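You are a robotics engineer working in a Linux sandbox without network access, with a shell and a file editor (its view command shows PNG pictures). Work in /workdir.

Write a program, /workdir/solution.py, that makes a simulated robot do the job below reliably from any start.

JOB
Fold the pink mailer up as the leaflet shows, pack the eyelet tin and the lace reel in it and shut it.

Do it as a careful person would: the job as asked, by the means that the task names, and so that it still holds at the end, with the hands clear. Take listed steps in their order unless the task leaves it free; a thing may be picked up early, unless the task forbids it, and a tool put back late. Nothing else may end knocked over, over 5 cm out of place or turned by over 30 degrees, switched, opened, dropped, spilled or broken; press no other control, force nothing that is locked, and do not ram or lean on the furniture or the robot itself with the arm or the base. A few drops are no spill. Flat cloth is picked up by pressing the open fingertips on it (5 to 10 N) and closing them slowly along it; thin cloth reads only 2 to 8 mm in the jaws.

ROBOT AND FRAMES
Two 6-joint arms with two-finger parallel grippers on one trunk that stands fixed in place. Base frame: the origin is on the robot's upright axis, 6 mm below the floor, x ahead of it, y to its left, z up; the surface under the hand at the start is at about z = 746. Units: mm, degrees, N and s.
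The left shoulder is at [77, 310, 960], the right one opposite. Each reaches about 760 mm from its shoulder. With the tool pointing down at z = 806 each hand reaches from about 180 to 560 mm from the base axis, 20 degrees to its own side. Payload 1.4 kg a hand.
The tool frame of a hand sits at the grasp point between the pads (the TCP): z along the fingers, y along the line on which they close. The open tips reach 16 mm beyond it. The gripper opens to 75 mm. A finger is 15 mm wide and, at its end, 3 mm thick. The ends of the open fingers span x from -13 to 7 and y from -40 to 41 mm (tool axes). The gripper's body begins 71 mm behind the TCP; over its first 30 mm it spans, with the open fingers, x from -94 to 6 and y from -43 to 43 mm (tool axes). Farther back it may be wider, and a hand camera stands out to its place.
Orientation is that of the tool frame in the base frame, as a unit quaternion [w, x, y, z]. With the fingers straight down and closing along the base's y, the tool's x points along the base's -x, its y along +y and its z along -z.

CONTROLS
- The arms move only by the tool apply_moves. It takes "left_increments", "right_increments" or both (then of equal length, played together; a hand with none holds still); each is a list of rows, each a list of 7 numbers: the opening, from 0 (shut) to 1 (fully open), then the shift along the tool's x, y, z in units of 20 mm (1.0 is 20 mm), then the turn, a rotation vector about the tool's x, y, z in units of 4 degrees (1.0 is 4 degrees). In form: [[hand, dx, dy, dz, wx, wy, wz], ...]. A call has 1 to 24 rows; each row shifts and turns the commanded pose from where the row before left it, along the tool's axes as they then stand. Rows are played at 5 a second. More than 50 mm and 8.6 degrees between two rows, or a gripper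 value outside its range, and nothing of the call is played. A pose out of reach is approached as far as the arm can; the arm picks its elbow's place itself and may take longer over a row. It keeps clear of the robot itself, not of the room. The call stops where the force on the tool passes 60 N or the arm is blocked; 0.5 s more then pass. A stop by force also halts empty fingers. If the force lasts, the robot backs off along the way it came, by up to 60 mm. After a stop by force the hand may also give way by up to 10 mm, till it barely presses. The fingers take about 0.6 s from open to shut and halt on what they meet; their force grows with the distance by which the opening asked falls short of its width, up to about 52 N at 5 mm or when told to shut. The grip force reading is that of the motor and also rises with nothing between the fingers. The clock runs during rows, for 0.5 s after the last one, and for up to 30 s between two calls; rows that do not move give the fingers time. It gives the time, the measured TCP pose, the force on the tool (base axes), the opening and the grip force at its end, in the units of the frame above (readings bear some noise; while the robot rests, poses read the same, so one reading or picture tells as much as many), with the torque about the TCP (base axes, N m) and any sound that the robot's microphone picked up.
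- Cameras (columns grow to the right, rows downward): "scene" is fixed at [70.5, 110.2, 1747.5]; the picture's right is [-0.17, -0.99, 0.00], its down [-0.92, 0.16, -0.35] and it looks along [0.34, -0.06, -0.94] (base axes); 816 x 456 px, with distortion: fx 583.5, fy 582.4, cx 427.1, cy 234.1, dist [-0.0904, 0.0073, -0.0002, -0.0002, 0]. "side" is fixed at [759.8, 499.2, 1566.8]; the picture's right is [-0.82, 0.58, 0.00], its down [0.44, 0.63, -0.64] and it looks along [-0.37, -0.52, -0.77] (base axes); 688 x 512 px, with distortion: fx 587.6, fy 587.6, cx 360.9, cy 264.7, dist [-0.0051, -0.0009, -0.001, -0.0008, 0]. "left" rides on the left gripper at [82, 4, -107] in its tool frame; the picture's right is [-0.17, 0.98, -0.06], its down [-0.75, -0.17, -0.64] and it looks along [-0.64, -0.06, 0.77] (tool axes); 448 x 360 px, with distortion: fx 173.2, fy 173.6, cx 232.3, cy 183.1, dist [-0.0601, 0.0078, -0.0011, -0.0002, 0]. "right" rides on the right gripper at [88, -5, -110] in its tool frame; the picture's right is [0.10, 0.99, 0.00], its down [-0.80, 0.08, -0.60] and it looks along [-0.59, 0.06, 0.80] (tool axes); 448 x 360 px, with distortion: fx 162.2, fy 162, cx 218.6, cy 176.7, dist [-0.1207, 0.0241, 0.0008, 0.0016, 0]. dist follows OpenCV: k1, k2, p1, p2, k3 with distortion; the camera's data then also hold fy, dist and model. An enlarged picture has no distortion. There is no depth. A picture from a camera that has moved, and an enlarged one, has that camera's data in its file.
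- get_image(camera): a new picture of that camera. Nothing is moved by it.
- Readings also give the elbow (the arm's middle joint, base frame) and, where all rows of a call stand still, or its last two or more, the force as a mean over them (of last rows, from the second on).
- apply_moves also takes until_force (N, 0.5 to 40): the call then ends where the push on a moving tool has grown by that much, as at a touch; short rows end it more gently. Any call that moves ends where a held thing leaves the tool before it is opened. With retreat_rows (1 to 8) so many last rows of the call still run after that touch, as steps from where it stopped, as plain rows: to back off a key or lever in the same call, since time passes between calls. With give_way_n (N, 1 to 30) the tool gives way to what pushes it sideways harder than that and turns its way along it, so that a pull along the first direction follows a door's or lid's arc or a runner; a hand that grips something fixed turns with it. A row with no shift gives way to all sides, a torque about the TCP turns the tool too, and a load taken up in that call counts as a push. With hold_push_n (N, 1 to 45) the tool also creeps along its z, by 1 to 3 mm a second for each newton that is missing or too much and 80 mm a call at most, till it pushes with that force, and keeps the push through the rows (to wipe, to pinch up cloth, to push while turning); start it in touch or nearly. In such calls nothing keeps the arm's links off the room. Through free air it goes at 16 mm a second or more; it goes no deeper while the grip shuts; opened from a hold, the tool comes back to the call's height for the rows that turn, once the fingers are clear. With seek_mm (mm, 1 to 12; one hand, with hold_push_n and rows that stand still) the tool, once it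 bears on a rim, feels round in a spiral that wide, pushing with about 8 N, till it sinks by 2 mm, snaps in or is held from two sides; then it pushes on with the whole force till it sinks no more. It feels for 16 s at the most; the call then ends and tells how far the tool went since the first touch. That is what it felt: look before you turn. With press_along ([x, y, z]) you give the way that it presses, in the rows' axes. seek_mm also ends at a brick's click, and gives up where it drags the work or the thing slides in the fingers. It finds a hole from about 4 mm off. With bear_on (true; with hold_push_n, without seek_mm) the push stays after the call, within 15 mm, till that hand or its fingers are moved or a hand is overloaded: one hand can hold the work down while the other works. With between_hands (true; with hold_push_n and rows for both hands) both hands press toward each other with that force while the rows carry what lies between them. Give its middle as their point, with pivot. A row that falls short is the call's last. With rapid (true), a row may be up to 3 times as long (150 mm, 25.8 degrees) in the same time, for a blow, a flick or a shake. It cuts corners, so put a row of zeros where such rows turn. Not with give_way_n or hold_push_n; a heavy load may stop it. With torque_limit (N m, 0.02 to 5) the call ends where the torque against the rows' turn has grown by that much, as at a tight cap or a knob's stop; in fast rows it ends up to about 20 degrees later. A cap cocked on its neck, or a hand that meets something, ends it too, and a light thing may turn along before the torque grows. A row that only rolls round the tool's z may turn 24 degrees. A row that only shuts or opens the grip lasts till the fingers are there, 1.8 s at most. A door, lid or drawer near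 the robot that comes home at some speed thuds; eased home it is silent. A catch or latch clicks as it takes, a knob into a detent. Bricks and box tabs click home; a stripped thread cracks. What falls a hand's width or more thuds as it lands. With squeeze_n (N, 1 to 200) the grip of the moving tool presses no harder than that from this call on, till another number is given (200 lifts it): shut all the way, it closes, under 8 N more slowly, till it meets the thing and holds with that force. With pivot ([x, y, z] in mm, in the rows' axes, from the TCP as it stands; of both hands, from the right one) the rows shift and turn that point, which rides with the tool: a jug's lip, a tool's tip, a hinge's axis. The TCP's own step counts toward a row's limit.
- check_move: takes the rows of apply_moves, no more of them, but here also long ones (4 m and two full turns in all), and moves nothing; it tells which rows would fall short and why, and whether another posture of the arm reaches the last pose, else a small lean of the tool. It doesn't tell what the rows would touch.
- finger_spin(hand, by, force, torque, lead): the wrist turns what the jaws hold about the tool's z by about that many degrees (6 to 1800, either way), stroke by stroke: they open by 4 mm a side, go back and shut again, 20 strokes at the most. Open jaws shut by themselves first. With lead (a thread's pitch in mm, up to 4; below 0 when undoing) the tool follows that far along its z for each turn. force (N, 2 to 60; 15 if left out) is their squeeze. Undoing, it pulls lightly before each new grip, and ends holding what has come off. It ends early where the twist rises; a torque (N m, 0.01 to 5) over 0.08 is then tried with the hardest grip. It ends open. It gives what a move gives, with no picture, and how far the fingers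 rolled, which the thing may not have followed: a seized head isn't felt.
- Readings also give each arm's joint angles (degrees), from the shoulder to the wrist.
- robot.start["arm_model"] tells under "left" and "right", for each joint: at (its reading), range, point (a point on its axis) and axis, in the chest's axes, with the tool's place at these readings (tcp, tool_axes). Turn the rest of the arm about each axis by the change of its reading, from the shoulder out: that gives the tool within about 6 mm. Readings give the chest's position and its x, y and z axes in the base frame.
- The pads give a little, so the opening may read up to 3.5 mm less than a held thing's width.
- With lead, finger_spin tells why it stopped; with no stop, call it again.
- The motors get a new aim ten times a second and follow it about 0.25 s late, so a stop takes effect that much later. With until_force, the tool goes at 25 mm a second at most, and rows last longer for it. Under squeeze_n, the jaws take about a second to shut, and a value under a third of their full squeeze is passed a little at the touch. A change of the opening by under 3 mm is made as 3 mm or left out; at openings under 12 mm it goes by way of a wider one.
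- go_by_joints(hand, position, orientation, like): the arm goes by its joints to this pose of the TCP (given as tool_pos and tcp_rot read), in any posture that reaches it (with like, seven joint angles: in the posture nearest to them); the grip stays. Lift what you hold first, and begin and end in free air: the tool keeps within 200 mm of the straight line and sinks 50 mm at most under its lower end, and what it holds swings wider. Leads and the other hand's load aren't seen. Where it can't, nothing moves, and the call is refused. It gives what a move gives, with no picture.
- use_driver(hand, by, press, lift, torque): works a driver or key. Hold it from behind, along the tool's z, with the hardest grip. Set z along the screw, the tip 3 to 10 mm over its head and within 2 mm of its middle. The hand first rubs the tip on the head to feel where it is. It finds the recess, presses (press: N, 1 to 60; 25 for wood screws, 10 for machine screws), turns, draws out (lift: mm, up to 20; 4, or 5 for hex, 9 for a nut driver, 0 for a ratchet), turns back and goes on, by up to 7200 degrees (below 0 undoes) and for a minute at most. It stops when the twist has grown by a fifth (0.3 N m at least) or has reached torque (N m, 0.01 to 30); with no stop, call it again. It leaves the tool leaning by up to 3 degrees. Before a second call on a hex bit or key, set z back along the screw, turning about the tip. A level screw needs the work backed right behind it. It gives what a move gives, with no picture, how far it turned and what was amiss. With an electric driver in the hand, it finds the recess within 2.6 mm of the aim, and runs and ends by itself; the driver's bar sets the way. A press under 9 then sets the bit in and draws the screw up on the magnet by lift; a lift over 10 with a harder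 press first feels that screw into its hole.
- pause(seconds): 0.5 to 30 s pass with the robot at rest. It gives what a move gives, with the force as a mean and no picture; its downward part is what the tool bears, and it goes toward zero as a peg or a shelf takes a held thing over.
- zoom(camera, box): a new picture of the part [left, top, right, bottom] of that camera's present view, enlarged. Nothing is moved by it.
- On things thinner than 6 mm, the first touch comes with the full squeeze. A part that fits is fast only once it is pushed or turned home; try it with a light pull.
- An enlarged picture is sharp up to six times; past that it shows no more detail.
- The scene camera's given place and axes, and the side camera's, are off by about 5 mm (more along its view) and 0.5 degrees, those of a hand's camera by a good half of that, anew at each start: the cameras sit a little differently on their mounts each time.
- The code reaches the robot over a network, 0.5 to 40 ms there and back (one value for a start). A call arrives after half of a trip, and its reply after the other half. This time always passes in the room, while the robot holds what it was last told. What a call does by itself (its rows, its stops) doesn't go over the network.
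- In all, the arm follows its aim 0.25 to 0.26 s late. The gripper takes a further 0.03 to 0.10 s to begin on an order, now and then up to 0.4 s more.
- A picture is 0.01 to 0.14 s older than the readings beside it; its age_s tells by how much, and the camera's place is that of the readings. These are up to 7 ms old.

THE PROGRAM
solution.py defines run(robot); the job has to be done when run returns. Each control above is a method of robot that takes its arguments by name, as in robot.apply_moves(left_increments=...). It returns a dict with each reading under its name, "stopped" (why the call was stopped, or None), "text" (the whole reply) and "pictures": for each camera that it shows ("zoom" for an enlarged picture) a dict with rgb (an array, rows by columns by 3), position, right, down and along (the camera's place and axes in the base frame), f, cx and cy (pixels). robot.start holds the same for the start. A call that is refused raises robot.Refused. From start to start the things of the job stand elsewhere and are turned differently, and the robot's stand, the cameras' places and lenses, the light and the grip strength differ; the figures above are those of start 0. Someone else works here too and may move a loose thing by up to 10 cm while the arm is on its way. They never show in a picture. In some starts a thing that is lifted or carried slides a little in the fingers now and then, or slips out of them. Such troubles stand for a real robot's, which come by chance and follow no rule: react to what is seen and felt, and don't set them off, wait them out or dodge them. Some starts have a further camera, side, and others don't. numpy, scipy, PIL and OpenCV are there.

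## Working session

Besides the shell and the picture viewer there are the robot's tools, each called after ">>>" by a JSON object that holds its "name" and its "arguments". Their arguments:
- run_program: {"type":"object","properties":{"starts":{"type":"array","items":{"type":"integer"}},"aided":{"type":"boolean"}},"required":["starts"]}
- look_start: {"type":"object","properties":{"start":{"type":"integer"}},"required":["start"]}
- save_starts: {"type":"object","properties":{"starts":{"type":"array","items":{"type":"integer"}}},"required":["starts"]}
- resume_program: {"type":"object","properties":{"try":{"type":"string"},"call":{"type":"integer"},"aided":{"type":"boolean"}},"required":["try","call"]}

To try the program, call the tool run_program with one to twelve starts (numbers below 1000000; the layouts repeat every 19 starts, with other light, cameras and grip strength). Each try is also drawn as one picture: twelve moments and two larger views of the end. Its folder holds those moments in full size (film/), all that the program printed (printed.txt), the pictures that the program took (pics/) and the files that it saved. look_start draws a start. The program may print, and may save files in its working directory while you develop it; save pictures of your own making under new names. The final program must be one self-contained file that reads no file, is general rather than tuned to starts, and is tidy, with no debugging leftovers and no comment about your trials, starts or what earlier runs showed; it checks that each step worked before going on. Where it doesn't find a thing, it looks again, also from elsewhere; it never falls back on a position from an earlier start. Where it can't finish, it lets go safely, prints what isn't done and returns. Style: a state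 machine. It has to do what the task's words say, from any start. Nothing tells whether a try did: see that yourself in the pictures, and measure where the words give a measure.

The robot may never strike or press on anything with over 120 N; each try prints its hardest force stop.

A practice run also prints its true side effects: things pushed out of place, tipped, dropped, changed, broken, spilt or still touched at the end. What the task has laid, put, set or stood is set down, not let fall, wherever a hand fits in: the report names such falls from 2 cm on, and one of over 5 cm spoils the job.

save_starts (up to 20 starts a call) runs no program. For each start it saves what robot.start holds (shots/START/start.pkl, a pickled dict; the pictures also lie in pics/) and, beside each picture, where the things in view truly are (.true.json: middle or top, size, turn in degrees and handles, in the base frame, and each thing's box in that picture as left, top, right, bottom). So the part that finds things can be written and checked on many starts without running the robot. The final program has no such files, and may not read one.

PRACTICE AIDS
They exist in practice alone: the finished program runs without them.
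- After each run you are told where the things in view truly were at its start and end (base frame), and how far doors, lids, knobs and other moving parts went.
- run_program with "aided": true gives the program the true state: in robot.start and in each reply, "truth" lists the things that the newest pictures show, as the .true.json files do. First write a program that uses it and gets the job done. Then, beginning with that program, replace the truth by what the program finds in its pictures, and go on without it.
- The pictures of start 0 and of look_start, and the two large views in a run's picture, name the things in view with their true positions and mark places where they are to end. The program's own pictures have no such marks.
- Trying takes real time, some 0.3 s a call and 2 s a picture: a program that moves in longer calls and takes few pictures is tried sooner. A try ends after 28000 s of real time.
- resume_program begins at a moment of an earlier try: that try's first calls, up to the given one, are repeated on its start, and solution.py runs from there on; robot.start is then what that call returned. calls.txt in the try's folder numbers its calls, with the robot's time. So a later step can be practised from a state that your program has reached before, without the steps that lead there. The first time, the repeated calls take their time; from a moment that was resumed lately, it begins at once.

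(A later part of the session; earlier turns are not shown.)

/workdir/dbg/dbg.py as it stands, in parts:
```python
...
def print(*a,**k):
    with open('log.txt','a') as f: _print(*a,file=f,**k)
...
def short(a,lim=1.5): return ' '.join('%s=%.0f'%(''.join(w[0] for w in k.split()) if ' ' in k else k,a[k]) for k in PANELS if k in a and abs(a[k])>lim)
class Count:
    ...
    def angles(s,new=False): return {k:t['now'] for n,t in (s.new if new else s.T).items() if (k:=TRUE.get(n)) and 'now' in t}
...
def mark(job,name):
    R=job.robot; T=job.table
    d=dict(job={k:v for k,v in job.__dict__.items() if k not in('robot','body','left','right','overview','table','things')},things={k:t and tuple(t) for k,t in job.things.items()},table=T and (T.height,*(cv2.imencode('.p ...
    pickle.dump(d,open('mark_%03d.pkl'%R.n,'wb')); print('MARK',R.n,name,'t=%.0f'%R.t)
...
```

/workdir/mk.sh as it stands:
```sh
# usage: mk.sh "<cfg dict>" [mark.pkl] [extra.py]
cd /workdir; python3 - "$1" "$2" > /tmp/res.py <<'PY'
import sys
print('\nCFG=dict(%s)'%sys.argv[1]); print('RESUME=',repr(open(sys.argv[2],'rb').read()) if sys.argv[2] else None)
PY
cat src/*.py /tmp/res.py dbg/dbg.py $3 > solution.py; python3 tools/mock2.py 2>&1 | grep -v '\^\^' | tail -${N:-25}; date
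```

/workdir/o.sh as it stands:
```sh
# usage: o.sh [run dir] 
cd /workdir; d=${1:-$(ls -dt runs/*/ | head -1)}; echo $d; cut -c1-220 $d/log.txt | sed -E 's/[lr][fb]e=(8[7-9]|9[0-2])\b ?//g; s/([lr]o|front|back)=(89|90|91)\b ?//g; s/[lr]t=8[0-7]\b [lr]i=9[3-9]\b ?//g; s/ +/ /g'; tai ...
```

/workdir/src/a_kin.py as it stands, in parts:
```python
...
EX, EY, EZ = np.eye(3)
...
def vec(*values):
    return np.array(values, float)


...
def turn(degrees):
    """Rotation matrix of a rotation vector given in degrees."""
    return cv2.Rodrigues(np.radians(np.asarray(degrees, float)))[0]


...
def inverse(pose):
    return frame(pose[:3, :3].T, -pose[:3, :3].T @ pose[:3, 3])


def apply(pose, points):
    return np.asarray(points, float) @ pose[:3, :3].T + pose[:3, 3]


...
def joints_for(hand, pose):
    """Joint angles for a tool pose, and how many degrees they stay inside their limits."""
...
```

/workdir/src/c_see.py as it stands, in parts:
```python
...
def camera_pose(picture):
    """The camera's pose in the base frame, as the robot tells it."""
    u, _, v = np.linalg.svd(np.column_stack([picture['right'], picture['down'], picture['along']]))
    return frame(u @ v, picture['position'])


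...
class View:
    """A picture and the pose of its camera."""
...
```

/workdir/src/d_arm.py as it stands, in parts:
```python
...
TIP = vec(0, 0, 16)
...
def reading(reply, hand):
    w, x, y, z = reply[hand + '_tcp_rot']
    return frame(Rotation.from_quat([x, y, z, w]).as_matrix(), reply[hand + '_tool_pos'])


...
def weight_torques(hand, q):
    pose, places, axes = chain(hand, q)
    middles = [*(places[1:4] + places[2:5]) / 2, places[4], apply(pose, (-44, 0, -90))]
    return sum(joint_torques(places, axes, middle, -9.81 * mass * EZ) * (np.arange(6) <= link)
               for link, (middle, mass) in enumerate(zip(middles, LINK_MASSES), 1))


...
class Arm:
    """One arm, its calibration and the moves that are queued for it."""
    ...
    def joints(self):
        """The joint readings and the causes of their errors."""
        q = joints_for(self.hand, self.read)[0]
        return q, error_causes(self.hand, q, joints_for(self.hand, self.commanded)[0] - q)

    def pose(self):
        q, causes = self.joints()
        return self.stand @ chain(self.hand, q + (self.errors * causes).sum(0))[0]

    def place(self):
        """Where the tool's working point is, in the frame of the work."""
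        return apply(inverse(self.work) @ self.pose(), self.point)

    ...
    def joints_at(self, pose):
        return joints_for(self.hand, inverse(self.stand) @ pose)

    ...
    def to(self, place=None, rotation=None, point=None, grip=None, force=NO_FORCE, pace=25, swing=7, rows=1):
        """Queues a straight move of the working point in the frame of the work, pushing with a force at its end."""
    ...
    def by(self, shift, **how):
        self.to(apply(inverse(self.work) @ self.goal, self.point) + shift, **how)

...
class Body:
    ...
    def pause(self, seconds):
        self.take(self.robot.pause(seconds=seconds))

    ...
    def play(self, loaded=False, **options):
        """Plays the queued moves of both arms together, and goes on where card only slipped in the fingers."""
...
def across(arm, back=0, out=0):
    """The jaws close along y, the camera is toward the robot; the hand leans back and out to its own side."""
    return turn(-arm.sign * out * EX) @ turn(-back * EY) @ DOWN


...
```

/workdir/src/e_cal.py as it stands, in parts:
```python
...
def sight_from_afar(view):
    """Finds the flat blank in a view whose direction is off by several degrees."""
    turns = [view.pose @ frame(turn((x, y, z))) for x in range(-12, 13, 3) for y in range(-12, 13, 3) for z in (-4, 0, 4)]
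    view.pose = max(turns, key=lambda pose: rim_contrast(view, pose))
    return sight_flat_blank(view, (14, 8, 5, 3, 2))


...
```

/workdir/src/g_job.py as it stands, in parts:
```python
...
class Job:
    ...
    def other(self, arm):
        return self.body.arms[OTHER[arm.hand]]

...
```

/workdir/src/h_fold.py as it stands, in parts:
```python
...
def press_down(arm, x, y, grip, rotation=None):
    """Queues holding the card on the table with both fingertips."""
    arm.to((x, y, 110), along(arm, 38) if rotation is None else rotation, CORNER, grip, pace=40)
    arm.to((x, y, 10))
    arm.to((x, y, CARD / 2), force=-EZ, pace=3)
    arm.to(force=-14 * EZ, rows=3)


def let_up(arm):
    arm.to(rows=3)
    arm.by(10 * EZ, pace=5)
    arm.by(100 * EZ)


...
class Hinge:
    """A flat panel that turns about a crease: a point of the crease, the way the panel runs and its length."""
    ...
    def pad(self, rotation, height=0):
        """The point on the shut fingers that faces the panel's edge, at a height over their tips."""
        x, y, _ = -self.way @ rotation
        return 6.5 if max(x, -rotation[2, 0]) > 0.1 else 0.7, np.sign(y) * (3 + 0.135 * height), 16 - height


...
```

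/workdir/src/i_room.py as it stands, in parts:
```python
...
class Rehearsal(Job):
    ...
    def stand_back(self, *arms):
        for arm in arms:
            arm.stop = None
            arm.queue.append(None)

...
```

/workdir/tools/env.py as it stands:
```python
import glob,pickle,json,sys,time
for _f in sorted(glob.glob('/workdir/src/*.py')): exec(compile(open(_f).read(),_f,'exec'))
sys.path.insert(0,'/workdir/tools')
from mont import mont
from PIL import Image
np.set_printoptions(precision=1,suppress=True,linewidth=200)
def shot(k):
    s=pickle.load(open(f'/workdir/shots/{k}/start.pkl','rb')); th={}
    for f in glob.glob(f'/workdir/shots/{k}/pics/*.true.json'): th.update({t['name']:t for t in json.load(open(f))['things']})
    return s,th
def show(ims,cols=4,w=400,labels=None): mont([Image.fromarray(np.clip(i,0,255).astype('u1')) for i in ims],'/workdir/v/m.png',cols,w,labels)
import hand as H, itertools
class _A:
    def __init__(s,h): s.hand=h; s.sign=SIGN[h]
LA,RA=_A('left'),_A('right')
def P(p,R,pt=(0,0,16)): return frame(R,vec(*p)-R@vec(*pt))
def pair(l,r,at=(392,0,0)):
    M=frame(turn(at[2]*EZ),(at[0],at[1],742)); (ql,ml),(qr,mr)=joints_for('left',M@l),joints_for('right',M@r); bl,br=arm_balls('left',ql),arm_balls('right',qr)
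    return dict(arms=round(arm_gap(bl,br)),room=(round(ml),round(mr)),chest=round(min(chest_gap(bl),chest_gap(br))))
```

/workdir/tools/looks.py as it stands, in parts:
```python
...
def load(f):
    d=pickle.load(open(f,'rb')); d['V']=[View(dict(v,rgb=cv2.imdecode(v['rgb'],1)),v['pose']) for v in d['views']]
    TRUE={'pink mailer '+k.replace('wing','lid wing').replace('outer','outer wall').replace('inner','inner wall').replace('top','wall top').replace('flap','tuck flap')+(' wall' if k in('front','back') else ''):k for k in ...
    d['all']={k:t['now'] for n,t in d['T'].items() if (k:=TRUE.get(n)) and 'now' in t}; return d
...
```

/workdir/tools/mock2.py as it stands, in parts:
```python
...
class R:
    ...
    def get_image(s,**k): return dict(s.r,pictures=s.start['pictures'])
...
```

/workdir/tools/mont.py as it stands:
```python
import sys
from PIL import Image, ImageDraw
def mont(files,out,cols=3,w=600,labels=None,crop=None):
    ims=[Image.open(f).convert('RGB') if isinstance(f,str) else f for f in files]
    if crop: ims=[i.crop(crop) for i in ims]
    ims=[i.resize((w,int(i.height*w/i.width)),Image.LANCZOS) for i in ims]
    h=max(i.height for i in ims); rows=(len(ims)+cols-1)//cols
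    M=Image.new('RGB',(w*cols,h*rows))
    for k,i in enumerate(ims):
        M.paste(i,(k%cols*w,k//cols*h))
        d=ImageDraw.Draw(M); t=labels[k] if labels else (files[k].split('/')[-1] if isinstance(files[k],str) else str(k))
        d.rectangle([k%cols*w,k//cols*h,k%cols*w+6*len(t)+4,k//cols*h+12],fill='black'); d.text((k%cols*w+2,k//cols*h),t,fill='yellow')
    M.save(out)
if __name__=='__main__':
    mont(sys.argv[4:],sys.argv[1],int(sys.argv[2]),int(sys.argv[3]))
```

```bash
cd /workdir && cat > x/edge.py <<'E'

def work(job):
    R=job.robot; b=job.body
    def st(arm,tag):
        r=R.pause(seconds=.5); P=inverse(job.mailer)@arm.pose(); R.get_image(camera=arm.hand)
        print('X',tag,arm.place(),'F',vec(*r[arm.hand+'_contact_force'])@job.mailer[:3,:3],'lean',np.degrees(P[2,:2]),'room %.1f'%joints_for(arm.hand,arm.commanded)[1],short({k:a for k,a in R.angles().items() if k==arm.hand+' back ear'},-1))
    for arm in (job.left,job.right):
        holder,s=job.other(arm),arm.sign; hinge=Hinge((75,75*s),(0,s),45); rot=turn(20*s*EZ)@across(arm); way=hinge.way
        press_down(holder,0,-50*s,45); b.play()
        arm.to(hinge.place(0,30,90),rot,hinge.pad(rot),0,pace=40)
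        for out in (30,50):
            arm.to(hinge.place(0,out,8)); b.play(); st(arm,'air')
            for f in (0,2,6):
                arm.to(hinge.place(0,out,-2),force=-f*EZ,pace=3,rows=2); b.play(); st(arm,'out%d down%d'%(out,f))
            if out==30: arm.to(hinge.place(0,out,10),pace=4)
        for f in (1,2,3,4,5,6,7,8,9,10):
            arm.to(hinge.place(0,44,-3),force=-f*way-3*EZ,rows=2); b.play(); st(arm,'in%d'%f)
            if arm.place()[1]*s<114: break
        arm.to(arm.place(),rows=3); arm.by(60*EZ); job.stand_back(arm); b.play(); let_up(holder); job.stand_back(holder); b.play()
E
N=1 sh mk.sh "" runs/070_start9/mark_127.pkl x/edge.py
```

```text
AttributeError: module 'solution' has no attribute 'CUR'
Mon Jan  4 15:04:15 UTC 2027
```

>>> {"name": "resume_program", "arguments": {"try": "070_start9", "call": 127, "aided": true}}

```text
start 9: the program ran to its end; ended at 261 s after 103 calls; force stops 0; side effects: none; picture: runs/073_start9/film.png
truly, at the start (base frame, mm): pink mailer middle [330.0, -178.0, 737.0], turned -107.0 degrees; eyelet tin middle [513.0, -26.0, 744.0], turned 96.0 degrees; pink mailer inside top [334.0, -179.0, 739.0], turned -107.0 degrees; lace reel middle [499.0, -405.0, 745.0], turned -115.0 degrees; board rest middle [364.0, 350.0, 741.0], turned -30.0 degrees; spacer strip middle [400.0, 349.0, 746.0], turned -11.0 degrees; spacer strip middle [409.0, 410.0, 747.0], turned 0.0 degrees; spacer strip middle [402.0, 312.0, 744.0], turned -24.0 degrees; spacer strip middle [418.0, 438.0, 747.0], turned -11.0 degrees; spacer strip middle [427.0, 482.0, 738.0], turned -11.0 degrees; book page middle [415.0, 206.0, 749.0], turned -120.0 degrees; pink mailer right outer wall middle [298.0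, -282.0, 737.0], turned to -0.0 degrees (shut 90.0, open 0.0); pink mailer right wall top middle [288.0, -315.0, 737.0], turned to -0.0 degrees (shut 90.0, open 0.0); pink mailer right front ear middle [227.0, -247.0, 737.0], turned to -0.0 degrees (shut 90.0, open 0.0); pink mailer right inner wall middle [278.0, -346.0, 737.0], turned to -0.0 degrees (shut 90.0, open 0.0); pink mailer right back ear middle [376.0, -293.0, 737.0], turned to 0.0 degrees (shut 90.0, open 0.0)
truly, at the end (base frame, mm): pink mailer middle [333.0, -96.0, 737.0], turned -99.0 degrees; eyelet tin middle [613.0, -328.0, 744.0], turned -3.0 degrees; pink mailer inside top [337.0, -97.0, 739.0], turned -99.0 degrees; lace reel middle [499.0, -405.0, 745.0], turned -115.0 degrees; book page middle [415.0, 206.0, 749.0], turned -120.0 degrees; pink mailer right inner wall middle [306.0, -270.0, 738.0], turned to 0.0 degrees (shut 90.0, open 0.0); pink mailer left inner wall middle [360.0, 77.0, 737.0], turned to 0.1 degrees (shut 90.0, open 0.0); board rest middle [453.0, 184.0, 741.0], turned -120.0 degrees; pink mailer right wall top middle [311.0, -237.0, 737.0], turned to 0.4 degrees (shut 90.0, open 0.0); book page middle [490.0, 163.0, 749.0], turned -120.0 degrees; pink mailer left wall top middle [355.0, 45.0, 737.0], turned to -0.1 degrees (shut 90.0, open 0.0); pink mailer right back ear middle [395.0, -203.0, 737.0], turned to 0.0 degrees (shut 90.0, open 0.0); pink mailer right outer wall middle [316.0, -204.0, 737.0], turned to 0.0 degrees (shut 90.0, open 0.0); pink mailer left outer wall middle [350.0, 11.0, 737.0], turned to 0.0 degrees (shut 90.0, open 0.0); spacer strip middle [402.0, 312.0, 744.0], turned -24.0 degrees; pink mailer right lid wing middle [475.0, -208.0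, 737.0], turned to 0.0 degrees (shut 90.0, open 0.0)
truly, parts that move: pink mailer right outer wall turns from 90 (shut) to 0 (open) degrees: -0 at the start, -0 to -0 on the way, 0 at the end; pink mailer right wall top turns from 90 (shut) to 0 (open) degrees: -0 at the start, -0 to 0.4 on the way, 0.4 at the end; pink mailer right front ear turns from 90 (shut) to 0 (open) degrees: -0 at the start, -0 to 0.1 on the way, 0.1 at the end; pink mailer right inner wall turns from 90 (shut) to 0 (open) degrees: -0 at the start, -0 to -0 on the way, 0 at the end; pink mailer right back ear turns from 90 (shut) to 0 (open) degrees: 0 at the start, 0 to 0.2 on the way, 0 at the end; pink mailer right lid wing turns from 90 (shut) to 0 (open) degrees: 0 at the start, 0 to 0 on the way, 0 at the end; pink mailer left inner wall turns from 90 (shut) to 0 (open) degrees: 0.1 at the start, 0.1 to 0.1 on the way, 0.1 at the end; pink mailer front wall turns from 90 (shut) to 0 (open) degrees: 0.1 at the start, 0.1 to 0.1 on the way, 0.1 at the end
left: ['fold the left back ear']
```

```bash
cd /workdir && sh o.sh
```

```text
runs/073_start9/
X air [ 75.4 107.8 6.3] F [-5.3 3.6 0.6] lean [0.1 0.4] room 3.2 lbe=0
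X out30 down0 [ 76.5 106.8 2.9] F [1.3 0.1 3.4] lean [-0.1 0.1] room 3.6 lbe=-0
X out30 down2 [ 76.9 107.3 2.6] F [ 6.3 -2.8 6.9] lean [-0.1 0. ] room 3.7 lbe=-0
X out30 down6 [ 77.4 108.2 2.1] F [ 6.4 -1.6 11.1] lean [-0.2 0.1] room 4.0 lbe=-0
X air [ 76.2 123.2 8.6] F [ 7.4 -4. -1. ] lean [-0.3 -0.3] room 7.5 lbe=-0
X out50 down0 [ 78. 126.5 -0.1] F [ 0.5 -0.4 1.7] lean [-0.5 -0.3] room 7.9 lbe=0
X out50 down2 [ 77.5 125.5 -0.5] F [-4.3 1.2 4.6] lean [-0.5 -0.2] room 8.1 lbe=0
X out50 down6 [ 77.9 126.4 -0.9] F [-3. 1.1 7.5] lean [-0.6 -0.1] room 8.4 lbe=0
X in1 [ 76.5 118.5 -0.6] F [-8.8 4.4 4.1] lean [-0.6 -0.2] room 6.2 lbe=0
X in2 [ 75.9 117.4 -0.1] F [-6.6 4.8 3.8] lean [-0.1 0.1] room 6.2 lbe=0
X in3 [ 75.9 117.4 -0.1] F [-0.1 3. 5.1] lean [-0.1 0.1] room 6.1 lbe=0
X in4 [ 76. 117.2 0. ] F [3.2 2.1 4.9] lean [-0.1 -0. ] room 6.1 lbe=0
X in5 [ 76.1 116.6 -0.3] F [-0.8 5. 5.1] lean [-0.1 -0. ] room 6.0 lbe=0
X in6 [ 78. 109.1 0.3] F [-1.8 5. 3.1] lean [-0. -1.7] room 5.9 lbe=-0
X air [ 75.3 -105.4 8.1] F [ 0.2 -0.4 2. ] lean [-0.1 -0.1] room 55.1 rbe=0
X out30 down0 [ 74.4 -106.2 -0.1] F [-1.4 -1.1 4.4] lean [-0. -0.3] room 56.9 rbe=-0
X out30 down2 [ 74.4 -106.2 -0.3] F [1.4 1. 6.5] lean [-0. -0.4] room 57.2 rbe=-0
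X out30 down6 [ 74.6 -106.6 -0.9] F [ 0.7 -0.3 8.8] lean [-0.2 -0.5] room 57.9 rbe=-0
X air [ 76.7 -125.3 6.8] F [ 3. 2.4 -2.5] lean [-0.3 -0.3] room 55.8 rbe=-0
X out50 down0 [ 75.2 -125.9 -2.7] F [0.8 0.6 3.2] lean [-0.1 -0.3] room 57.7 rbe=-0
X out50 down2 [ 75. -126.5 -3.1] F [-0.3 1.2 4.7] lean [-0.1 -0.4] room 58.0 rbe=-0
X out50 down6 [ 75. -127. -3.7] F [-0.3 1.6 6.5] lean [-0.2 -0.5] room 58.8 rbe=-0
X in1 [ 75.2 -124.4 -3. ] F [-1.4 -3.5 4.3] lean [-0.2 -0.7] room 58.2 rbe=-0
X in2 [ 75.1 -124. -3.1] F [-2.9 -3.4 5.4] lean [-0.1 -1. ] room 58.6 rbe=-0
X in3 [ 75.1 -123.7 -2.9] F [-1.7 -4.4 4.6] lean [-0.1 -1. ] room 59.0 rbe=-0
X in4 [ 75.6 -119.9 -2.8] F [-1.9 -4.2 3.7] lean [ 0.2 -0.4] room 59.4 rbe=-0
X in5 [ 76.3 -116.3 -2.8] F [ 0.1 -4.6 3.9] lean [0.2 0.3] room 59.8 rbe=-0
X in6 [ 76.3 -116. -2.7] F [-2.5 -4.9 4.4] lean [0.2 0.3] room 60.2 rbe=-0
X in7 [ 76.2 -115.7 -2.7] F [-0.2 -5.9 3.8] lean [0.2 0.3] room 60.6 rbe=-0
X in8 [ 76.1 -115.3 -2.6] F [-2.3 -7.5 3.2] lean [0.3 0.4] room 60.9 rbe=-0
X in9 [ 76.3 -114.8 -2.3] F [ 0.2 -8.3 4.2] lean [0.2 0.4] room 61.3 rbe=-0
X in10 [ 76.2 -114.6 -2.5] F [-2.2 -9.1 3.6] lean [0.3 0.5] room 61.7 rbe=-0
MARK 230 end t=261
left: ['fold the left back ear'] 
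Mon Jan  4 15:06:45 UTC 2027
```

```bash
cd /workdir && grep -h "^fit" runs/070_start*/log.txt runs/071_start{3,7,17}/log.txt; cat tools/looks.py; sed -n 1,142p src/c_see.py | grep -v '^$'; cat runs/072_start9/pics/157_left.json | tr -d ' \n' | cut -c1-500
```

```text
fit left [0.5 0.6 0.5 1.2 1.1 0.2 0.6 0.3 0.4 0.5 0.9] [ 0.5 -0.5  0.6  0.8  2.5 -1.4]
fit right [0.4 0.6 0.2 0.7 0.3 0.3 0.3 0.4 0.9 0.7 0.5] [-0.1 -0.4  0.4 -0.   0.3  1.1]
fit left [0.4 1.4 0.7 0.4 0.5 0.4 0.4 0.6 0.5 0.5 0.5] [-1.1  0.3  0.2  0.9 -0.6  1.7]
fit left [0.5 0.3 0.4 0.2 0.6 0.5 0.4 0.4 0.1 0.4] [-1.   0.2  0.2  1.2 -0.7  1.8]
fit left [0.7 0.4 0.3 1.3 0.4 0.3 0.5 0.4 0.1 1.1] [-1.   0.1  0.3  1.  -0.6  1.8]
fit left [0.6 0.4 0.3 0.5 0.4 0.4 0.3 0.6 0.3 0.4] [-1.   0.2  0.2  1.1 -0.6  1.7]
fit left [1.7 0.7 1.5 1.4 7.7 0.5 0.4 1.  0.5 0.8 0.2] [ 0.2 -0.2 -0.8 -3.6 -1.3  1.3]
fit right [0.4 0.6 0.9 1.2 0.8 0.4 0.4 0.8 1.1 0.6 0.3] [ 0.3 -0.7  0.4  1.4  1.9 -0. ]
fit left [0.3 0.5 0.6 0.5 0.9 0.3 0.5 0.6 0.3 0.3 0.4] [ 0.3  0.3  0.2 -3.3  0.8 -1.5]
fit right [0.2 1.4 0.4 0.7 0.3 0.2 0.3 0.2 0.5 0.5 0.8] [0.6 0.3 0.5 1.6 2.6 1.5]
fit left [0.5 0.5 0.4 0.4 0.5 0.4 0.4 0.2 0.5 0.5 0.2] [ 0.5  0.1 -0.2 -4.5  1.8 -1.5]
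fit right [0.6 0.7 0.1 0.6 0.7 0.4 0.4 1.  2.6 0.2 0.7] [-0.5  0.7 -0.1 -0.7 -2.7 -0.5]
fit left [0.6 0.3 0.7 0.3 0.6 0.3 0.3 0.5 0.5 0.4 0.3] [-1.   0.1  0.3  0.9 -0.7  1.8]
fit right [0.4 1.1 0.5 0.4 0.3 0.5 1.3 0.4 0.4 0.3] [ 0.4  0.1 -0.4 -2.8  0.4  0.7]
fit left [0.7 1.5 0.5 1.5 1.8 0.7 0.3 1.  0.8 0.2 3.6] [ 0.4 -1.   1.2 -4.2  2.4 -0.2]
fit right [1.6 0.9 0.6 0.6 5.1 0.9 0.5 0.7 1.5 0.8 0.8] [-0.3  1.  -0.7  5.5  1.4 -0.3]
exec(open('/workdir/tools/env.py').read())
def load(f):
    d=pickle.load(open(f,'rb')); d['V']=[View(dict(v,rgb=cv2.imdecode(v['rgb'],1)),v['pose']) for v in d['views']]
    TRUE={'pink mailer '+k.replace('wing','lid wing').replace('outer','outer wall').replace('inner','inner wall').replace('top','wall top').replace('flap','tuck flap')+(' wall' if k in('front','back') else ''):k for k in PANELS}
    d['all']={k:t['now'] for n,t in d['T'].items() if (k:=TRUE.get(n)) and 'now' in t}; return d
def short(a,lim=1.5): return ' '.join('%s=%.0f'%(''.join(w[0] for w in k.split()) if ' ' in k else k,a[k]) for k in PANELS if k in a and abs(a[k])>lim)
# ---------------------------------------------------------------- pictures
TABLE_HEIGHT = 746
def camera_pose(picture):
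    """The camera's pose in the base frame, as the robot tells it."""
    u, _, v = np.linalg.svd(np.column_stack([picture['right'], picture['down'], picture['along']]))
    return frame(u @ v, picture['position'])
def nudge(values):
    return frame(turn(values[:3]), values[3:])
def sample(image, pixels):
    """The image's values at an array of pixels; 0 outside it."""
    grid = np.clip(pixels, -1e4, 1e4).astype('f4').reshape(len(pixels), -1, 2)
    return cv2.remap(image, grid, None, cv2.INTER_LINEAR).reshape(pixels.shape[:-1] + image.shape[2:])
class View:
    """A picture and the pose of its camera."""
    def __init__(self, picture, pose):
        self.pose = pose
        self.rgb = cv2.GaussianBlur(picture['rgb'].astype('f4'), (0, 0), 0.7)
        self.size = vec(*self.rgb.shape[1::-1])
        self.focal = vec(picture['f'], picture.get('fy', picture['f']))
        self.centre = vec(picture['cx'], picture['cy'])
        self.distortion = picture.get('dist')
        red, green, blue = cv2.split(self.rgb)
        self.pink = red - green + 1.2 * np.minimum(blue - green, 0)
    def pixels(self, points, pose=None):
        """Where points show; those that the lens doesn't take in land far outside the picture."""
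        local = apply(inverse(self.pose if pose is None else pose), points)
        flat = local[..., :2] / np.maximum(local[..., 2:], 5)
        if self.distortion is not None:
            k1, k2, p1, p2, k3 = self.distortion
            x, y = flat[..., 0], flat[..., 1]
            r = np.minimum(x * x + y * y, 2.5)
            gain = np.where(r < 2.5, 1 + k1 * r + k2 * r ** 2 + k3 * r ** 3, 3)
            flat = np.stack([x * gain + 2 * p1 * x * y + p2 * (r + 2 * x * x),
                             y * gain + 2 * p2 * x * y + p1 * (r + 2 * y * y)], -1)
        return self.centre + self.focal * flat
    def holds(self, pixels):
        return ((pixels > 1) & (pixels < self.size - 2)).all(-1)
    def box_round(self, points):
        pixels = self.pixels(points)
        return np.r_[np.maximum(pixels.min(0), 0), np.minimum(pixels.max(0), self.size)].tolist()
class Plan:
    """A grid over a level plane: rows run along x and columns along y."""
    def __init__(self, low, high, step):
        self.low, self.step = vec(*low), step
        self.xy = np.stack(np.meshgrid(*(np.arange(a, b, step) for a, b in zip(low, high)), indexing='ij'), -1)
    def pixels(self, view, height):
        return view.pixels(np.dstack([self.xy, np.full(self.xy.shape[:2], height)]))
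    def cells(self, points):
        return ((np.asarray(points)[..., :2] - self.low) / self.step)[..., ::-1]
    def mask(self, outlines):
        mask = np.zeros(self.xy.shape[:2], 'u1')
        for outline in outlines:
            cv2.fillPoly(mask, [np.round(self.cells(outline) * 16).astype('i4')], 1, shift=4)
        return mask
def disc(radius):
    return cv2.getStructuringElement(cv2.MORPH_ELLIPSE, (2 * int(radius) + 1,) * 2)
def find_flat_blank(view, middle, height):
    """The pose of the flat blank on a level plane, to some millimetres, and how well it matches."""
    plan, patch = Plan(middle - 620, middle + 620, 4), Plan((-292, -292), (293, 293), 4)
    pink = np.clip(sample(view.pink, plan.pixels(view, height)), 0, 50)
    best = (0, None)
    for yaw in range(-180, 180, 3):
        inside = patch.mask([outline @ turn(yaw * EZ).T for *_, outline in PANELS.values()])
        ring = cv2.dilate(inside, disc(6)) - inside
        match = cv2.matchTemplate(pink, (inside / inside.sum() - ring / ring.sum()).astype('f4'), cv2.TM_CCORR)
        _, score, _, (column, row) = cv2.minMaxLoc(match)
        if score > best[0]:
            best = (score, frame(turn(yaw * EZ), (*plan.xy[row, column] + 292, height)))
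    return best[::-1]
BLANK_PLAN = Plan((-130, -230), (280, 230), 0.5)
BLANK_PANELS = np.max([BLANK_PLAN.mask([outline]) * (k + 1) for k, (*_, outline) in enumerate(PANELS.values())], 0)
def blank_rim(*clear):
    """Points on the blank's cut edge with no card at these distances beside them, their normals and panels."""
    rims = [rim_of(outline) for *_, outline in PANELS.values()]
    points, normals = map(np.vstack, zip(*rims))
    owners = np.repeat(range(len(rims)), [len(rim) for rim, _ in rims])
    free = sample(BLANK_PANELS, BLANK_PLAN.cells(points[:, None] + normals[:, None] * vec(*clear)[:, None])).max(1) == 0
    free &= (abs(points[:, 1]) < 204) | (abs(points[:, 0]) > 12)
    return points[free], normals[free], owners[free]
BLANK_RIM = blank_rim(3, 6, 9)[0] + CARD / 2 * EZ, blank_rim(3, 6, 9)[1]
def rim_contrast(view, pose):
    points, normals = BLANK_RIM
    pixels = view.pixels(points[::3, None] + normals[::3, None] * vec(-7, 7)[:, None], pose)
    pink = np.clip(sample(view.pink, pixels), 0, 45)
    return (pink[:, 0] - pink[:, 1]) @ view.holds(pixels).all(1)
def sight_flat_blank(view, reaches):
    """Corrects the camera's pose by the flat blank's rim. Tells whether the rim was found."""
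    points, normals = BLANK_RIM
    for reach in reaches:
        pixels = view.pixels(points)
        along = unit(view.pixels(points + np.cross(normals, EZ)) - pixels)
        across = along[:, ::-1] * (-1, 1)
        across *= np.sign(((view.pixels(points + normals) - pixels) * across).sum(1))[:, None]
        steps = np.arange(-reach - 3, reach + 3.1, 0.25)
        lines = pixels[:, None] + across[:, None] * steps[:, None]
        pink, light = sample(view.pink, lines), sample(view.rgb, lines).mean(-1)
        peak = gaussian_filter1d(pink, 2, order=1)[:, 12:-12].argmin(1)
        rows = np.arange(len(peak))
        good = view.holds(lines).all(1) & (pink[rows, peak] - pink[rows, peak + 24] > 16)
        good &= light[rows, peak + 24] > 0.4 * light[rows, peak]
        if good.sum() < 80:
            return False
        found = lines[rows, peak + 12][good]
        fit = least_squares(lambda x: ((view.pixels(points[good], view.pose @ nudge(x)) - found) * across[good]).sum(1),
                            np.zeros(6), loss='cauchy', f_scale=max(0.4, reach / 6), max_nfev=30)
        view.pose = view.pose @ nudge(fit.x)
    return np.mean(abs(fit.fun) < 1) > 0.7
{"position":[354.8,14.3,869.6],"right":[-0.1297,0.9913,-0.0201],"down":[0.7822,0.1147,0.6123],"along":[0.6094,0.0638,-0.7904],"f":168.9,"cx":218.5,"cy":185.8,"fy":168.7,"dist":[-0.1237,0.0271,-0.0017,0.0002,0],"model":"radial","age_s":0.043}
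```

```bash
cd /workdir && cat > tools/calchk.py <<'E'
"""camera-pose errors of the calibrated arms in flat-blank pictures: calchk mark.pkl pics..."""
exec(open('/workdir/tools/env.py').read())
def pic(f):
    d=json.load(open(f[:-3]+'json')); d['rgb']=np.array(Image.open(f).convert('RGB')); return d
if __name__=='__main__':
  d=pickle.load(open(sys.argv[1],'rb')); M=d['job']['mailer']; k=int(re.search(r'start(\d+)',sys.argv[1])[1])
  st=pickle.load(open(f'/workdir/shots/{k}/start.pkl','rb'))
  for f in sys.argv[2:]:
    h='left' if 'left' in f else 'right'; a=Arm.__new__(Arm); a.__dict__.update(d['arms'][h]); p=pic(f); m0=inverse(reading(st,h))@camera_pose(st['pictures'][h])
    a.read=a.commanded=camera_pose(p)@inverse(m0); P=inverse(M)@a.pose(); v=View(p,P@a.mount); ok=sight_from_afar(v); T=v.pose@inverse(a.mount); q=a.joints()[0]
    print(f[-14:-4],ok,'tip',apply(P,TIP),'err',apply(T,TIP)-apply(P,TIP),'dq',a.joints_at(M@T)[0]-a.joints_at(M@P)[0],'w',(weight_torques(h,q)[3:]*100).round())
E
python3 tools/calchk.py runs/070_start9/mark_127.pkl $(ls runs/073_start9/pics/*.png | grep -E "left|right" | sed -n '1p;3p;5,8p;10p;14,15p;19p;22p;27p;30p') runs/072_start9/pics/1{63,67,78}_left.png
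```

```text
/149_right True tip [  60.2 -156.6  127.8] err [-2.1  1.1  2.6] dq [ 0.3 -0.8  0.4  0.1  0.3  0.3] w [-39.  38.   0.]
s/157_left True tip [ 81.1 110.9   2.5] err [12.5 10.2 -0.4] dq [-1.8  3.7 -7.3  3.6 -0.3 -0.2] w [-10.  -1.  -0.]
s/163_left True tip [ 81.6 112.2   1.8] err [11.8  8.8  0.2] dq [-1.6  3.3 -6.7  3.3 -0.3 -0.1] w [-10.  -1.  -0.]
s/166_left True tip [ 81.6 129.2   8.2] err [ 7.3  5.5 -0.5] dq [-1.   1.8 -3.4  1.6 -0.2 -0.1] w [-9. -1.  0.]
s/170_left True tip [ 82.5 130.9  -0.6] err [ 7.5  5.3 -0. ] dq [-1.   1.6 -3.2  1.5 -0.1  0. ] w [-9. -1. -0.]
s/173_left True tip [ 82.4 130.5  -0.8] err [7.5 5.6 0.1] dq [-1.   1.5 -3.   1.4 -0.1  0.1] w [-9. -1.  0.]
s/179_left True tip [ 81.4 122.6  -0.7] err [9.1 8.7 0.1] dq [-1.4  1.6 -3.2  1.6  0.   0. ] w [-8. -1.  0.]
s/192_left True tip [ 80.2 120.6  -0.6] err [10.4 10.7 -0.1] dq [-1.5  2.  -4.   2.1  0.3 -0.1] w [-10.  -1.   0.]
s/195_left True tip [ 82.1 112.9  -0.3] err [10.5 10.6 -0.4] dq [-1.6  2.1 -4.1  2.1  0.1 -0.2] w [-7.  1.  0.]
/213_right True tip [  79.1 -111.    -1. ] err [-0.6 -0.3  0.7] dq [-0.2 -0.3  0.4 -0.2 -0.3  0.1] w [4. 2. 0.]
/222_right True tip [  80.2 -131.8   -3.3] err [-1.1  1.   0.3] dq [ 0.1 -0.3  0.4 -0.2 -0.1  0.2] w [4. 1. 0.]
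/238_right True tip [  80.  -124.4   -3. ] err [-0.5 -2.6 -0.2] dq [-0.3 -0.2  0.4 -0.2  0.2 -0. ] w [ 4.  2. -0.]
/248_right True tip [  80.8 -120.1   -2.7] err [-0.6 -3.4 -0.4] dq [-0.3 -0.2  0.5 -0.3  0.4 -0. ] w [5. 2. 0.]
s/163_left True tip [91.6 83.8 31.5] err [15.6 13.8 -1.3] dq [ -2.1   8.9 -17.5   8.9   0.   -0.2] w [ 0. -4. -0.]
s/167_left True tip [ 77.2 129.5   3.1] err [2.5 2.7 1.1] dq [-0.5  0.  -0.3  0.2 -0.1  0.1] w [ 2. 10.  0.]
s/178_left True tip [ -6.2 247.2 131.6] err [-0.3  1.5  1. ] dq [-0.3 -0.4  0.3 -0.1  0.1  0.2] w [-3. 40. -0.]
```

```bash
cd /workdir && ls runs/073_start9/film | tr '\n' ' '; python3 tools/mont.py v/m.png 2 640 $(ls runs/073_start9/film/* | sed -n '4p') runs/073_start9/pics/195_left.png
```

```text
00_166s.png 01_175s.png 02_184s.png 03_184s.png 04_195s.png 05_209s.png 06_220s.png 07_232s.png 08_245s.png 09_245s.png 10_261s.png 11_261s.png 
```

View /workdir/v/m.png

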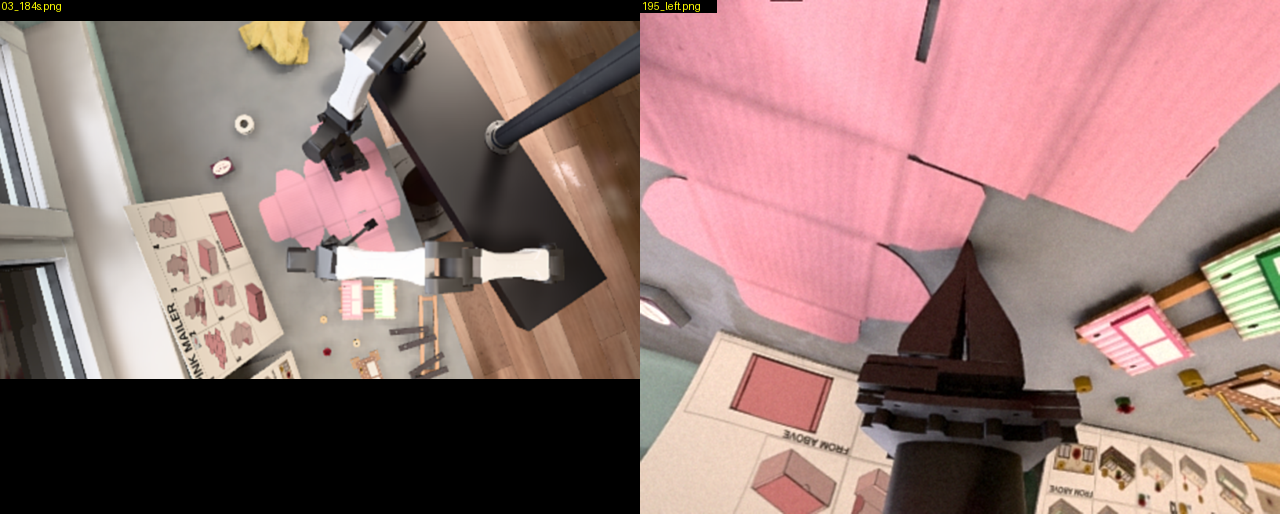

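```bash
cd /workdir && cat > x/reach.py <<'E'

def work(job):
    R=job.robot; b=job.body; arm=job.left; rot=turn(20*EZ)@across(arm)
    def st(tag):
        r=R.pause(seconds=.5); P=inverse(job.mailer)@arm.pose(); v=View(R.get_image(camera=arm.hand)['pictures'][arm.hand],P@arm.mount); ok=sight_from_afar(v); T=v.pose@inverse(arm.mount)
        print('X',tag,apply(P,TIP).round(),'err',(apply(T,TIP)-apply(P,TIP)).round(),vec(*r['left_joint angles']),'mine',arm.joints()[0][:4],r['chest position'],r['chest axes'][0])
    for x,y in ((-20,180),(10,165),(40,150),(60,138),(80,126),(85,110),(60,138),(10,165)):
        arm.to((x,y,30),rot,TIP,0); arm.to(); b.play(); st('')
    press_down(job.right,0,-50,45); b.play(); st('holder')
    arm.to((80,126,30),rot,TIP,0); arm.to(); b.play(); st('holder')
    let_up(job.right); b.play()
E
N=1 sh mk.sh "" runs/070_start9/mark_127.pkl x/reach.py
```

```text
AttributeError: module 'solution' has no attribute 'CUR'
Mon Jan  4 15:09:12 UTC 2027
```

>>> {"name": "resume_program", "arguments": {"try": "070_start9", "call": 127}}

```text
start 9: the program ran to its end; ended at 195 s after 31 calls; force stops 0; side effects: none; picture: runs/074_start9/film.png
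truly, at the start (base frame, mm): pink mailer middle [330.0, -178.0, 737.0], turned -107.0 degrees; eyelet tin middle [513.0, -26.0, 744.0], turned 96.0 degrees; pink mailer inside top [334.0, -179.0, 739.0], turned -107.0 degrees; lace reel middle [499.0, -405.0, 745.0], turned -115.0 degrees; board rest middle [364.0, 350.0, 741.0], turned -30.0 degrees; spacer strip middle [400.0, 349.0, 746.0], turned -11.0 degrees; spacer strip middle [409.0, 410.0, 747.0], turned 0.0 degrees; spacer strip middle [402.0, 312.0, 744.0], turned -24.0 degrees; spacer strip middle [418.0, 438.0, 747.0], turned -11.0 degrees; spacer strip middle [427.0, 482.0, 738.0], turned -11.0 degrees; book page middle [415.0, 206.0, 749.0], turned -120.0 degrees; pink mailer right outer wall middle [298.0, -282.0, 737.0], turned to -0.0 degrees (shut 90.0, open 0.0); pink mailer right wall top middle [288.0, -315.0, 737.0], turned to -0.0 degrees (shut 90.0, open 0.0); pink mailer right front ear middle [227.0, -247.0, 737.0], turned to -0.0 degrees (shut 90.0, open 0.0); pink mailer right inner wall middle [278.0, -346.0, 737.0], turned to -0.0 degrees (shut 90.0, open 0.0); pink mailer right back ear middle [376.0, -293.0, 737.0], turned to 0.0 degrees (shut 90.0, open 0.0)
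truly, at the end (base frame, mm): pink mailer middle [333.0, -96.0, 737.0], turned -99.0 degrees; eyelet tin middle [613.0, -328.0, 744.0], turned -3.0 degrees; pink mailer inside top [337.0, -97.0, 739.0], turned -99.0 degrees; lace reel middle [499.0, -405.0, 745.0], turned -115.0 degrees; pink mailer left back ear middle [425.0, -13.0, 737.0], turned to 0.0 degrees (shut 90.0, open 0.0); pink mailer left lid wing middle [502.0, -32.0, 737.0], turned to 0.0 degrees (shut 90.0, open 0.0); pink mailer left wall top middle [355.0, 45.0, 737.0], turned to -0.1 degrees (shut 90.0, open 0.0); pink mailer left outer wall middle [349.0, 12.0, 737.0], turned to 0.0 degrees (shut 90.0, open 0.0); pink mailer left inner wall middle [360.0, 78.0, 737.0], turned to 0.1 degrees (shut 90.0, open 0.0); pink mailer back wall middle [412.0, -108.0, 737.0], turned to -0.0 degrees (shut 90.0, open 0.0); pink mailer right outer wall middle [316.0, -204.0, 737.0], turned to 0.0 degrees (shut 90.0, open 0.0); pink mailer lid middle [489.0, -120.0, 737.0], turned to 0.0 degrees (shut 90.0, open 0.0); pink mailer right wall top middle [311.0, -237.0, 737.0], turned to 0.4 degrees (shut 90.0, open 0.0); pink mailer right front ear middle [241.0, -179.0, 737.0], turned to 0.1 degrees (shut 90.0, open 0.0); pink mailer right back ear middle [395.0, -203.0, 737.0], turned to 0.2 degrees (shut 90.0, open 0.0); book page middle [490.0, 163.0, 749.0], turned -120.0 degrees
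truly, parts that move: pink mailer right outer wall turns from 90 (shut) to 0 (open) degrees: -0 at the start, -0 to -0 on the way, 0 at the end; pink mailer right wall top turns from 90 (shut) to 0 (open) degrees: -0 at the start, -0 to 0.4 on the way, 0.4 at the end; pink mailer right front ear turns from 90 (shut) to 0 (open) degrees: -0 at the start, -0 to 0.1 on the way, 0.1 at the end; pink mailer right inner wall turns from 90 (shut) to 0 (open) degrees: -0 at the start, -0 to -0 on the way, 0 at the end; pink mailer right back ear turns from 90 (shut) to 0 (open) degrees: 0 at the start, 0 to 0.2 on the way, 0.2 at the end; pink mailer right lid wing turns from 90 (shut) to 0 (open) degrees: 0 at the start, 0 to 0 on the way, 0 at the end; pink mailer left inner wall turns from 90 (shut) to 0 (open) degrees: 0.1 at the start, 0.1 to 0.1 on the way, 0.1 at the end; pink mailer left wall top turns from 90 (shut) to 0 (open) degrees: -0.1 at the start, -0.1 to -0.1 on the way, -0.1 at the end
left: ['fold the left back ear']
```

```bash
cd /workdir && sh o.sh
```

```text
runs/074_start9/
X [-19. 180. 31.] err [ 1. -1. 0.] [31.7 39.8 0. 97.6 46.3 90.7 41.5] mine [31.7 39.9 97.6 46.4] [0.2, -0.1, 960.0] [1.0, 0.0, 0.0]
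X [ 10. 166. 31.] err [ 1. -1. 0.] [32. 45.9 0. 86.3 51.5 90.7 41.9] mine [32. 45.9 86.5 51.3] [0.2, -0.1, 960.0] [1.0, 0.0, 0.0]
X [ 39. 150. 32.] err [ 0. 0. -0.] [32.3 53.1 0. 72.5 58.2 90.7 42.1] mine [32.3 53.1 72.5 58.1] [0.2, -0.1, 960.0] [1.0, 0.0, 0.0]
X [ 58. 135. 31.] err [ 4. 3. -1.] [32.9 59.3 0. 60.6 63.8 90.7 42.6] mine [32.9 59.2 60.7 63.7] [0.2, -0.1, 960.0] [1.0, 0.0, 0.0]
X [ 75. 120. 32.] err [10. 7. -1.] [33.7 66.7 0. 45.9 71.1 90.8 43. ] mine [33.7 66.4 46.4 70.7] [0.2, -0.1, 960.0] [1.0, 0.0, 0.0]
X [ 84. 109. 31.] err [14. 11. -1.] [34.5 71.2 0. 37.1 74.9 90.8 44.3] mine [34.5 71.2 37.1 74.9] [0.2, -0.1, 960.0] [1.0, 0.0, 0.0]
X [ 62. 136. 32.] err [ 2. 2. -1.] [32.5 59.5 0. 60.1 63.8 90.7 42.4] mine [32.5 59.4 60.1 63.8] [0.2, -0.1, 960.0] [1.0, 0.0, 0.0]
X [ 10. 164. 28.] err [ 1. -1. 0.] [32. 46.5 0. 85.8 51.5 90.8 41.9] mine [32. 46.5 85.8 51.5] [0.2, -0.1, 960.0] [1.0, 0.0, 0.0]
X holder [ 10. 164. 28.] err [-0. -0. 0.] [32. 46.5 0. 85.8 51.5 90.8 41.9] mine [32. 46.5 85.9 51.5] [-0.0, 0.0, 960.0] [1.0, 0.0, 0.0002]
X holder [ 77. 121. 30.] err [10. 7. -1.] [33.6 67.3 0. 45.1 71.3 91.1 42.8] mine [33.6 67.3 45.3 71.2] [-0.0, 0.0, 960.0] [1.0, 0.0, 0.0002]
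MARK 158 end t=195
left: ['fold the left back ear'] 
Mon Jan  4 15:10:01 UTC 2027
```

```bash
cd /workdir && sed -i "s/'w',(weight_torques(h,q)\[3:\]\*100).round())/'q',q.round())/; s/'tip',apply(P,TIP),//" tools/calchk.py && python3 tools/calchk.py runs/070_start9/mark_127.pkl runs/072_start9/pics/1{70,73}_left.png; python3 tools/calchk.py runs/070_start9/mark_057.pkl $(ls runs/070_start9/pics/*left.png | sed -n 2,12p); python3 - <<'E'
import pickle,numpy as np
np.set_printoptions(precision=2,suppress=True)
d=pickle.load(open('/workdir/runs/070_start9/mark_057.pkl','rb'))['arms']['left']; print(d['errors'],d['stand'])
E
```

```text
s/170_left True err [5.4 6.6 0.6] dq [-1.   0.4 -1.   0.5 -0.1 -0. ] q [32. 66. 55. 57. 77. 22.]
s/173_left True err [16.  11.1 -0.1] dq [ -2.    9.2 -18.7   9.7  -0.1   0.1] q [42. 76. 33. 67. 89. 32.]
s/005_left True err [ 1.3  0.1 -0. ] dq [ 0.   0.1 -0.3  0.1  0.3  0.1] q [21. 39. 95. 22. 45. 31.]
s/008_left True err [-0.3  1.1 -0.2] dq [ 0.  -0.2  0.3 -0.2  0.3  0.1] q [43. 37. 97.  7. 94. 48.]
s/010_left True err [ 1.   1.5 -1.2] dq [-0.2  0.1  0.  -0.1  0.1  0.1] q [ 60.  48.  74.  31. 128.  51.]
s/012_left True err [-1.4 -0.9  0.3] dq [ 0.2 -0.2  0.4 -0.1  0.2  0.3] q [ 56.  58.  57.  66. 115.  53.]
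s/014_left True err [ 5.4  4.3 -0.6] dq [-0.7  1.2 -2.2  1.  -0.1 -0. ] q [39. 60. 53. 66. 90. 40.]
s/017_left True err [0.7 0.8 0.2] dq [-0.1  0.1 -0.2  0.2  0.2  0.1] q [39. 43. 84. 43. 85. 40.]
s/019_left True err [-0.3 -1.1  0.7] dq [ 0.1 -0.1  0.1 -0.3 -0.1  0.1] q [ 42.  35. 106.   5.  59. -38.]
s/021_left True err [0.9 1.6 1.5] dq [-0.2 -0.3  0.2 -0.1 -0.1  0.1] q [ 54.  46.  83.   9.  87. -43.]
s/024_left True err [1.2 1.4 1.2] dq [-0.2 -0.4  0.6 -0.5  0.1  0.2] q [ 55.  54.  67.  38.  66. -28.]
s/026_left True err [0.7 0.9 1.2] dq [-0.2 -0.4  0.5 -0.3 -0.2  0.1] q [ 59.  59.  54.  67.  90. -30.]
s/028_left True err [0.6 0.9 0.2] dq [-0.1  0.1 -0.2  0.3  0.1  0.1] q [ 63.  49.  74.  30. 115. -36.]
[[ 0.21 -0.17 -0.79 -3.64 -1.32  1.29]
 [ 0.    0.07  0.04  0.37  0.27 -0.  ]
 [-0.   -0.   -0.   -0.07  0.18 -0.  ]
 [-0.12 -0.03 -0.03  0.02 -0.04 -0.03]] [[ 1.   -0.01 -0.01 -4.8 ]
 [ 0.01  1.   -0.01  8.9 ]
 [ 0.01  0.01  1.   -8.78]
 [ 0.    0.    0.    1.  ]]
```

```bash
cd /workdir && python3 - <<'E'
from PIL import Image
import numpy as np,glob
f=sorted(glob.glob('runs/073_start9/film/*'))
a,b,c=[np.array(Image.open(f[i]).convert('L')) for i in (0,3,8)]
print(a.shape)
Image.fromarray(np.hstack([np.dstack([a,b,b]),np.dstack([a,c,c])])).save('v/m.png')
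E
for f in runs/072_start9/pics/1{52,61,64,74}_zoom.json; do tr -d ' \n' <$f | cut -c1-130; echo; done
```

```text
(400, 640)
{"position":[83.9,683.2,1888.9],"right":[-0.9279,-0.3729,0.0],"down":[-0.293,0.7291,-0.6185],"along":[0.2306,-0.5739,-0.7858],"f":

{"position":[83.9,683.2,1888.9],"right":[-0.9279,-0.3729,0.0],"down":[-0.293,0.7291,-0.6185],"along":[0.2306,-0.5739,-0.7858],"f":

{"position":[83.9,683.2,1888.9],"right":[-0.9279,-0.3729,0.0],"down":[-0.293,0.7291,-0.6185],"along":[0.2306,-0.5739,-0.7858],"f":

{"position":[83.9,683.2,1888.9],"right":[-0.9279,-0.3729,0.0],"down":[-0.293,0.7291,-0.6185],"along":[0.2306,-0.5739,-0.7858],"f":
```

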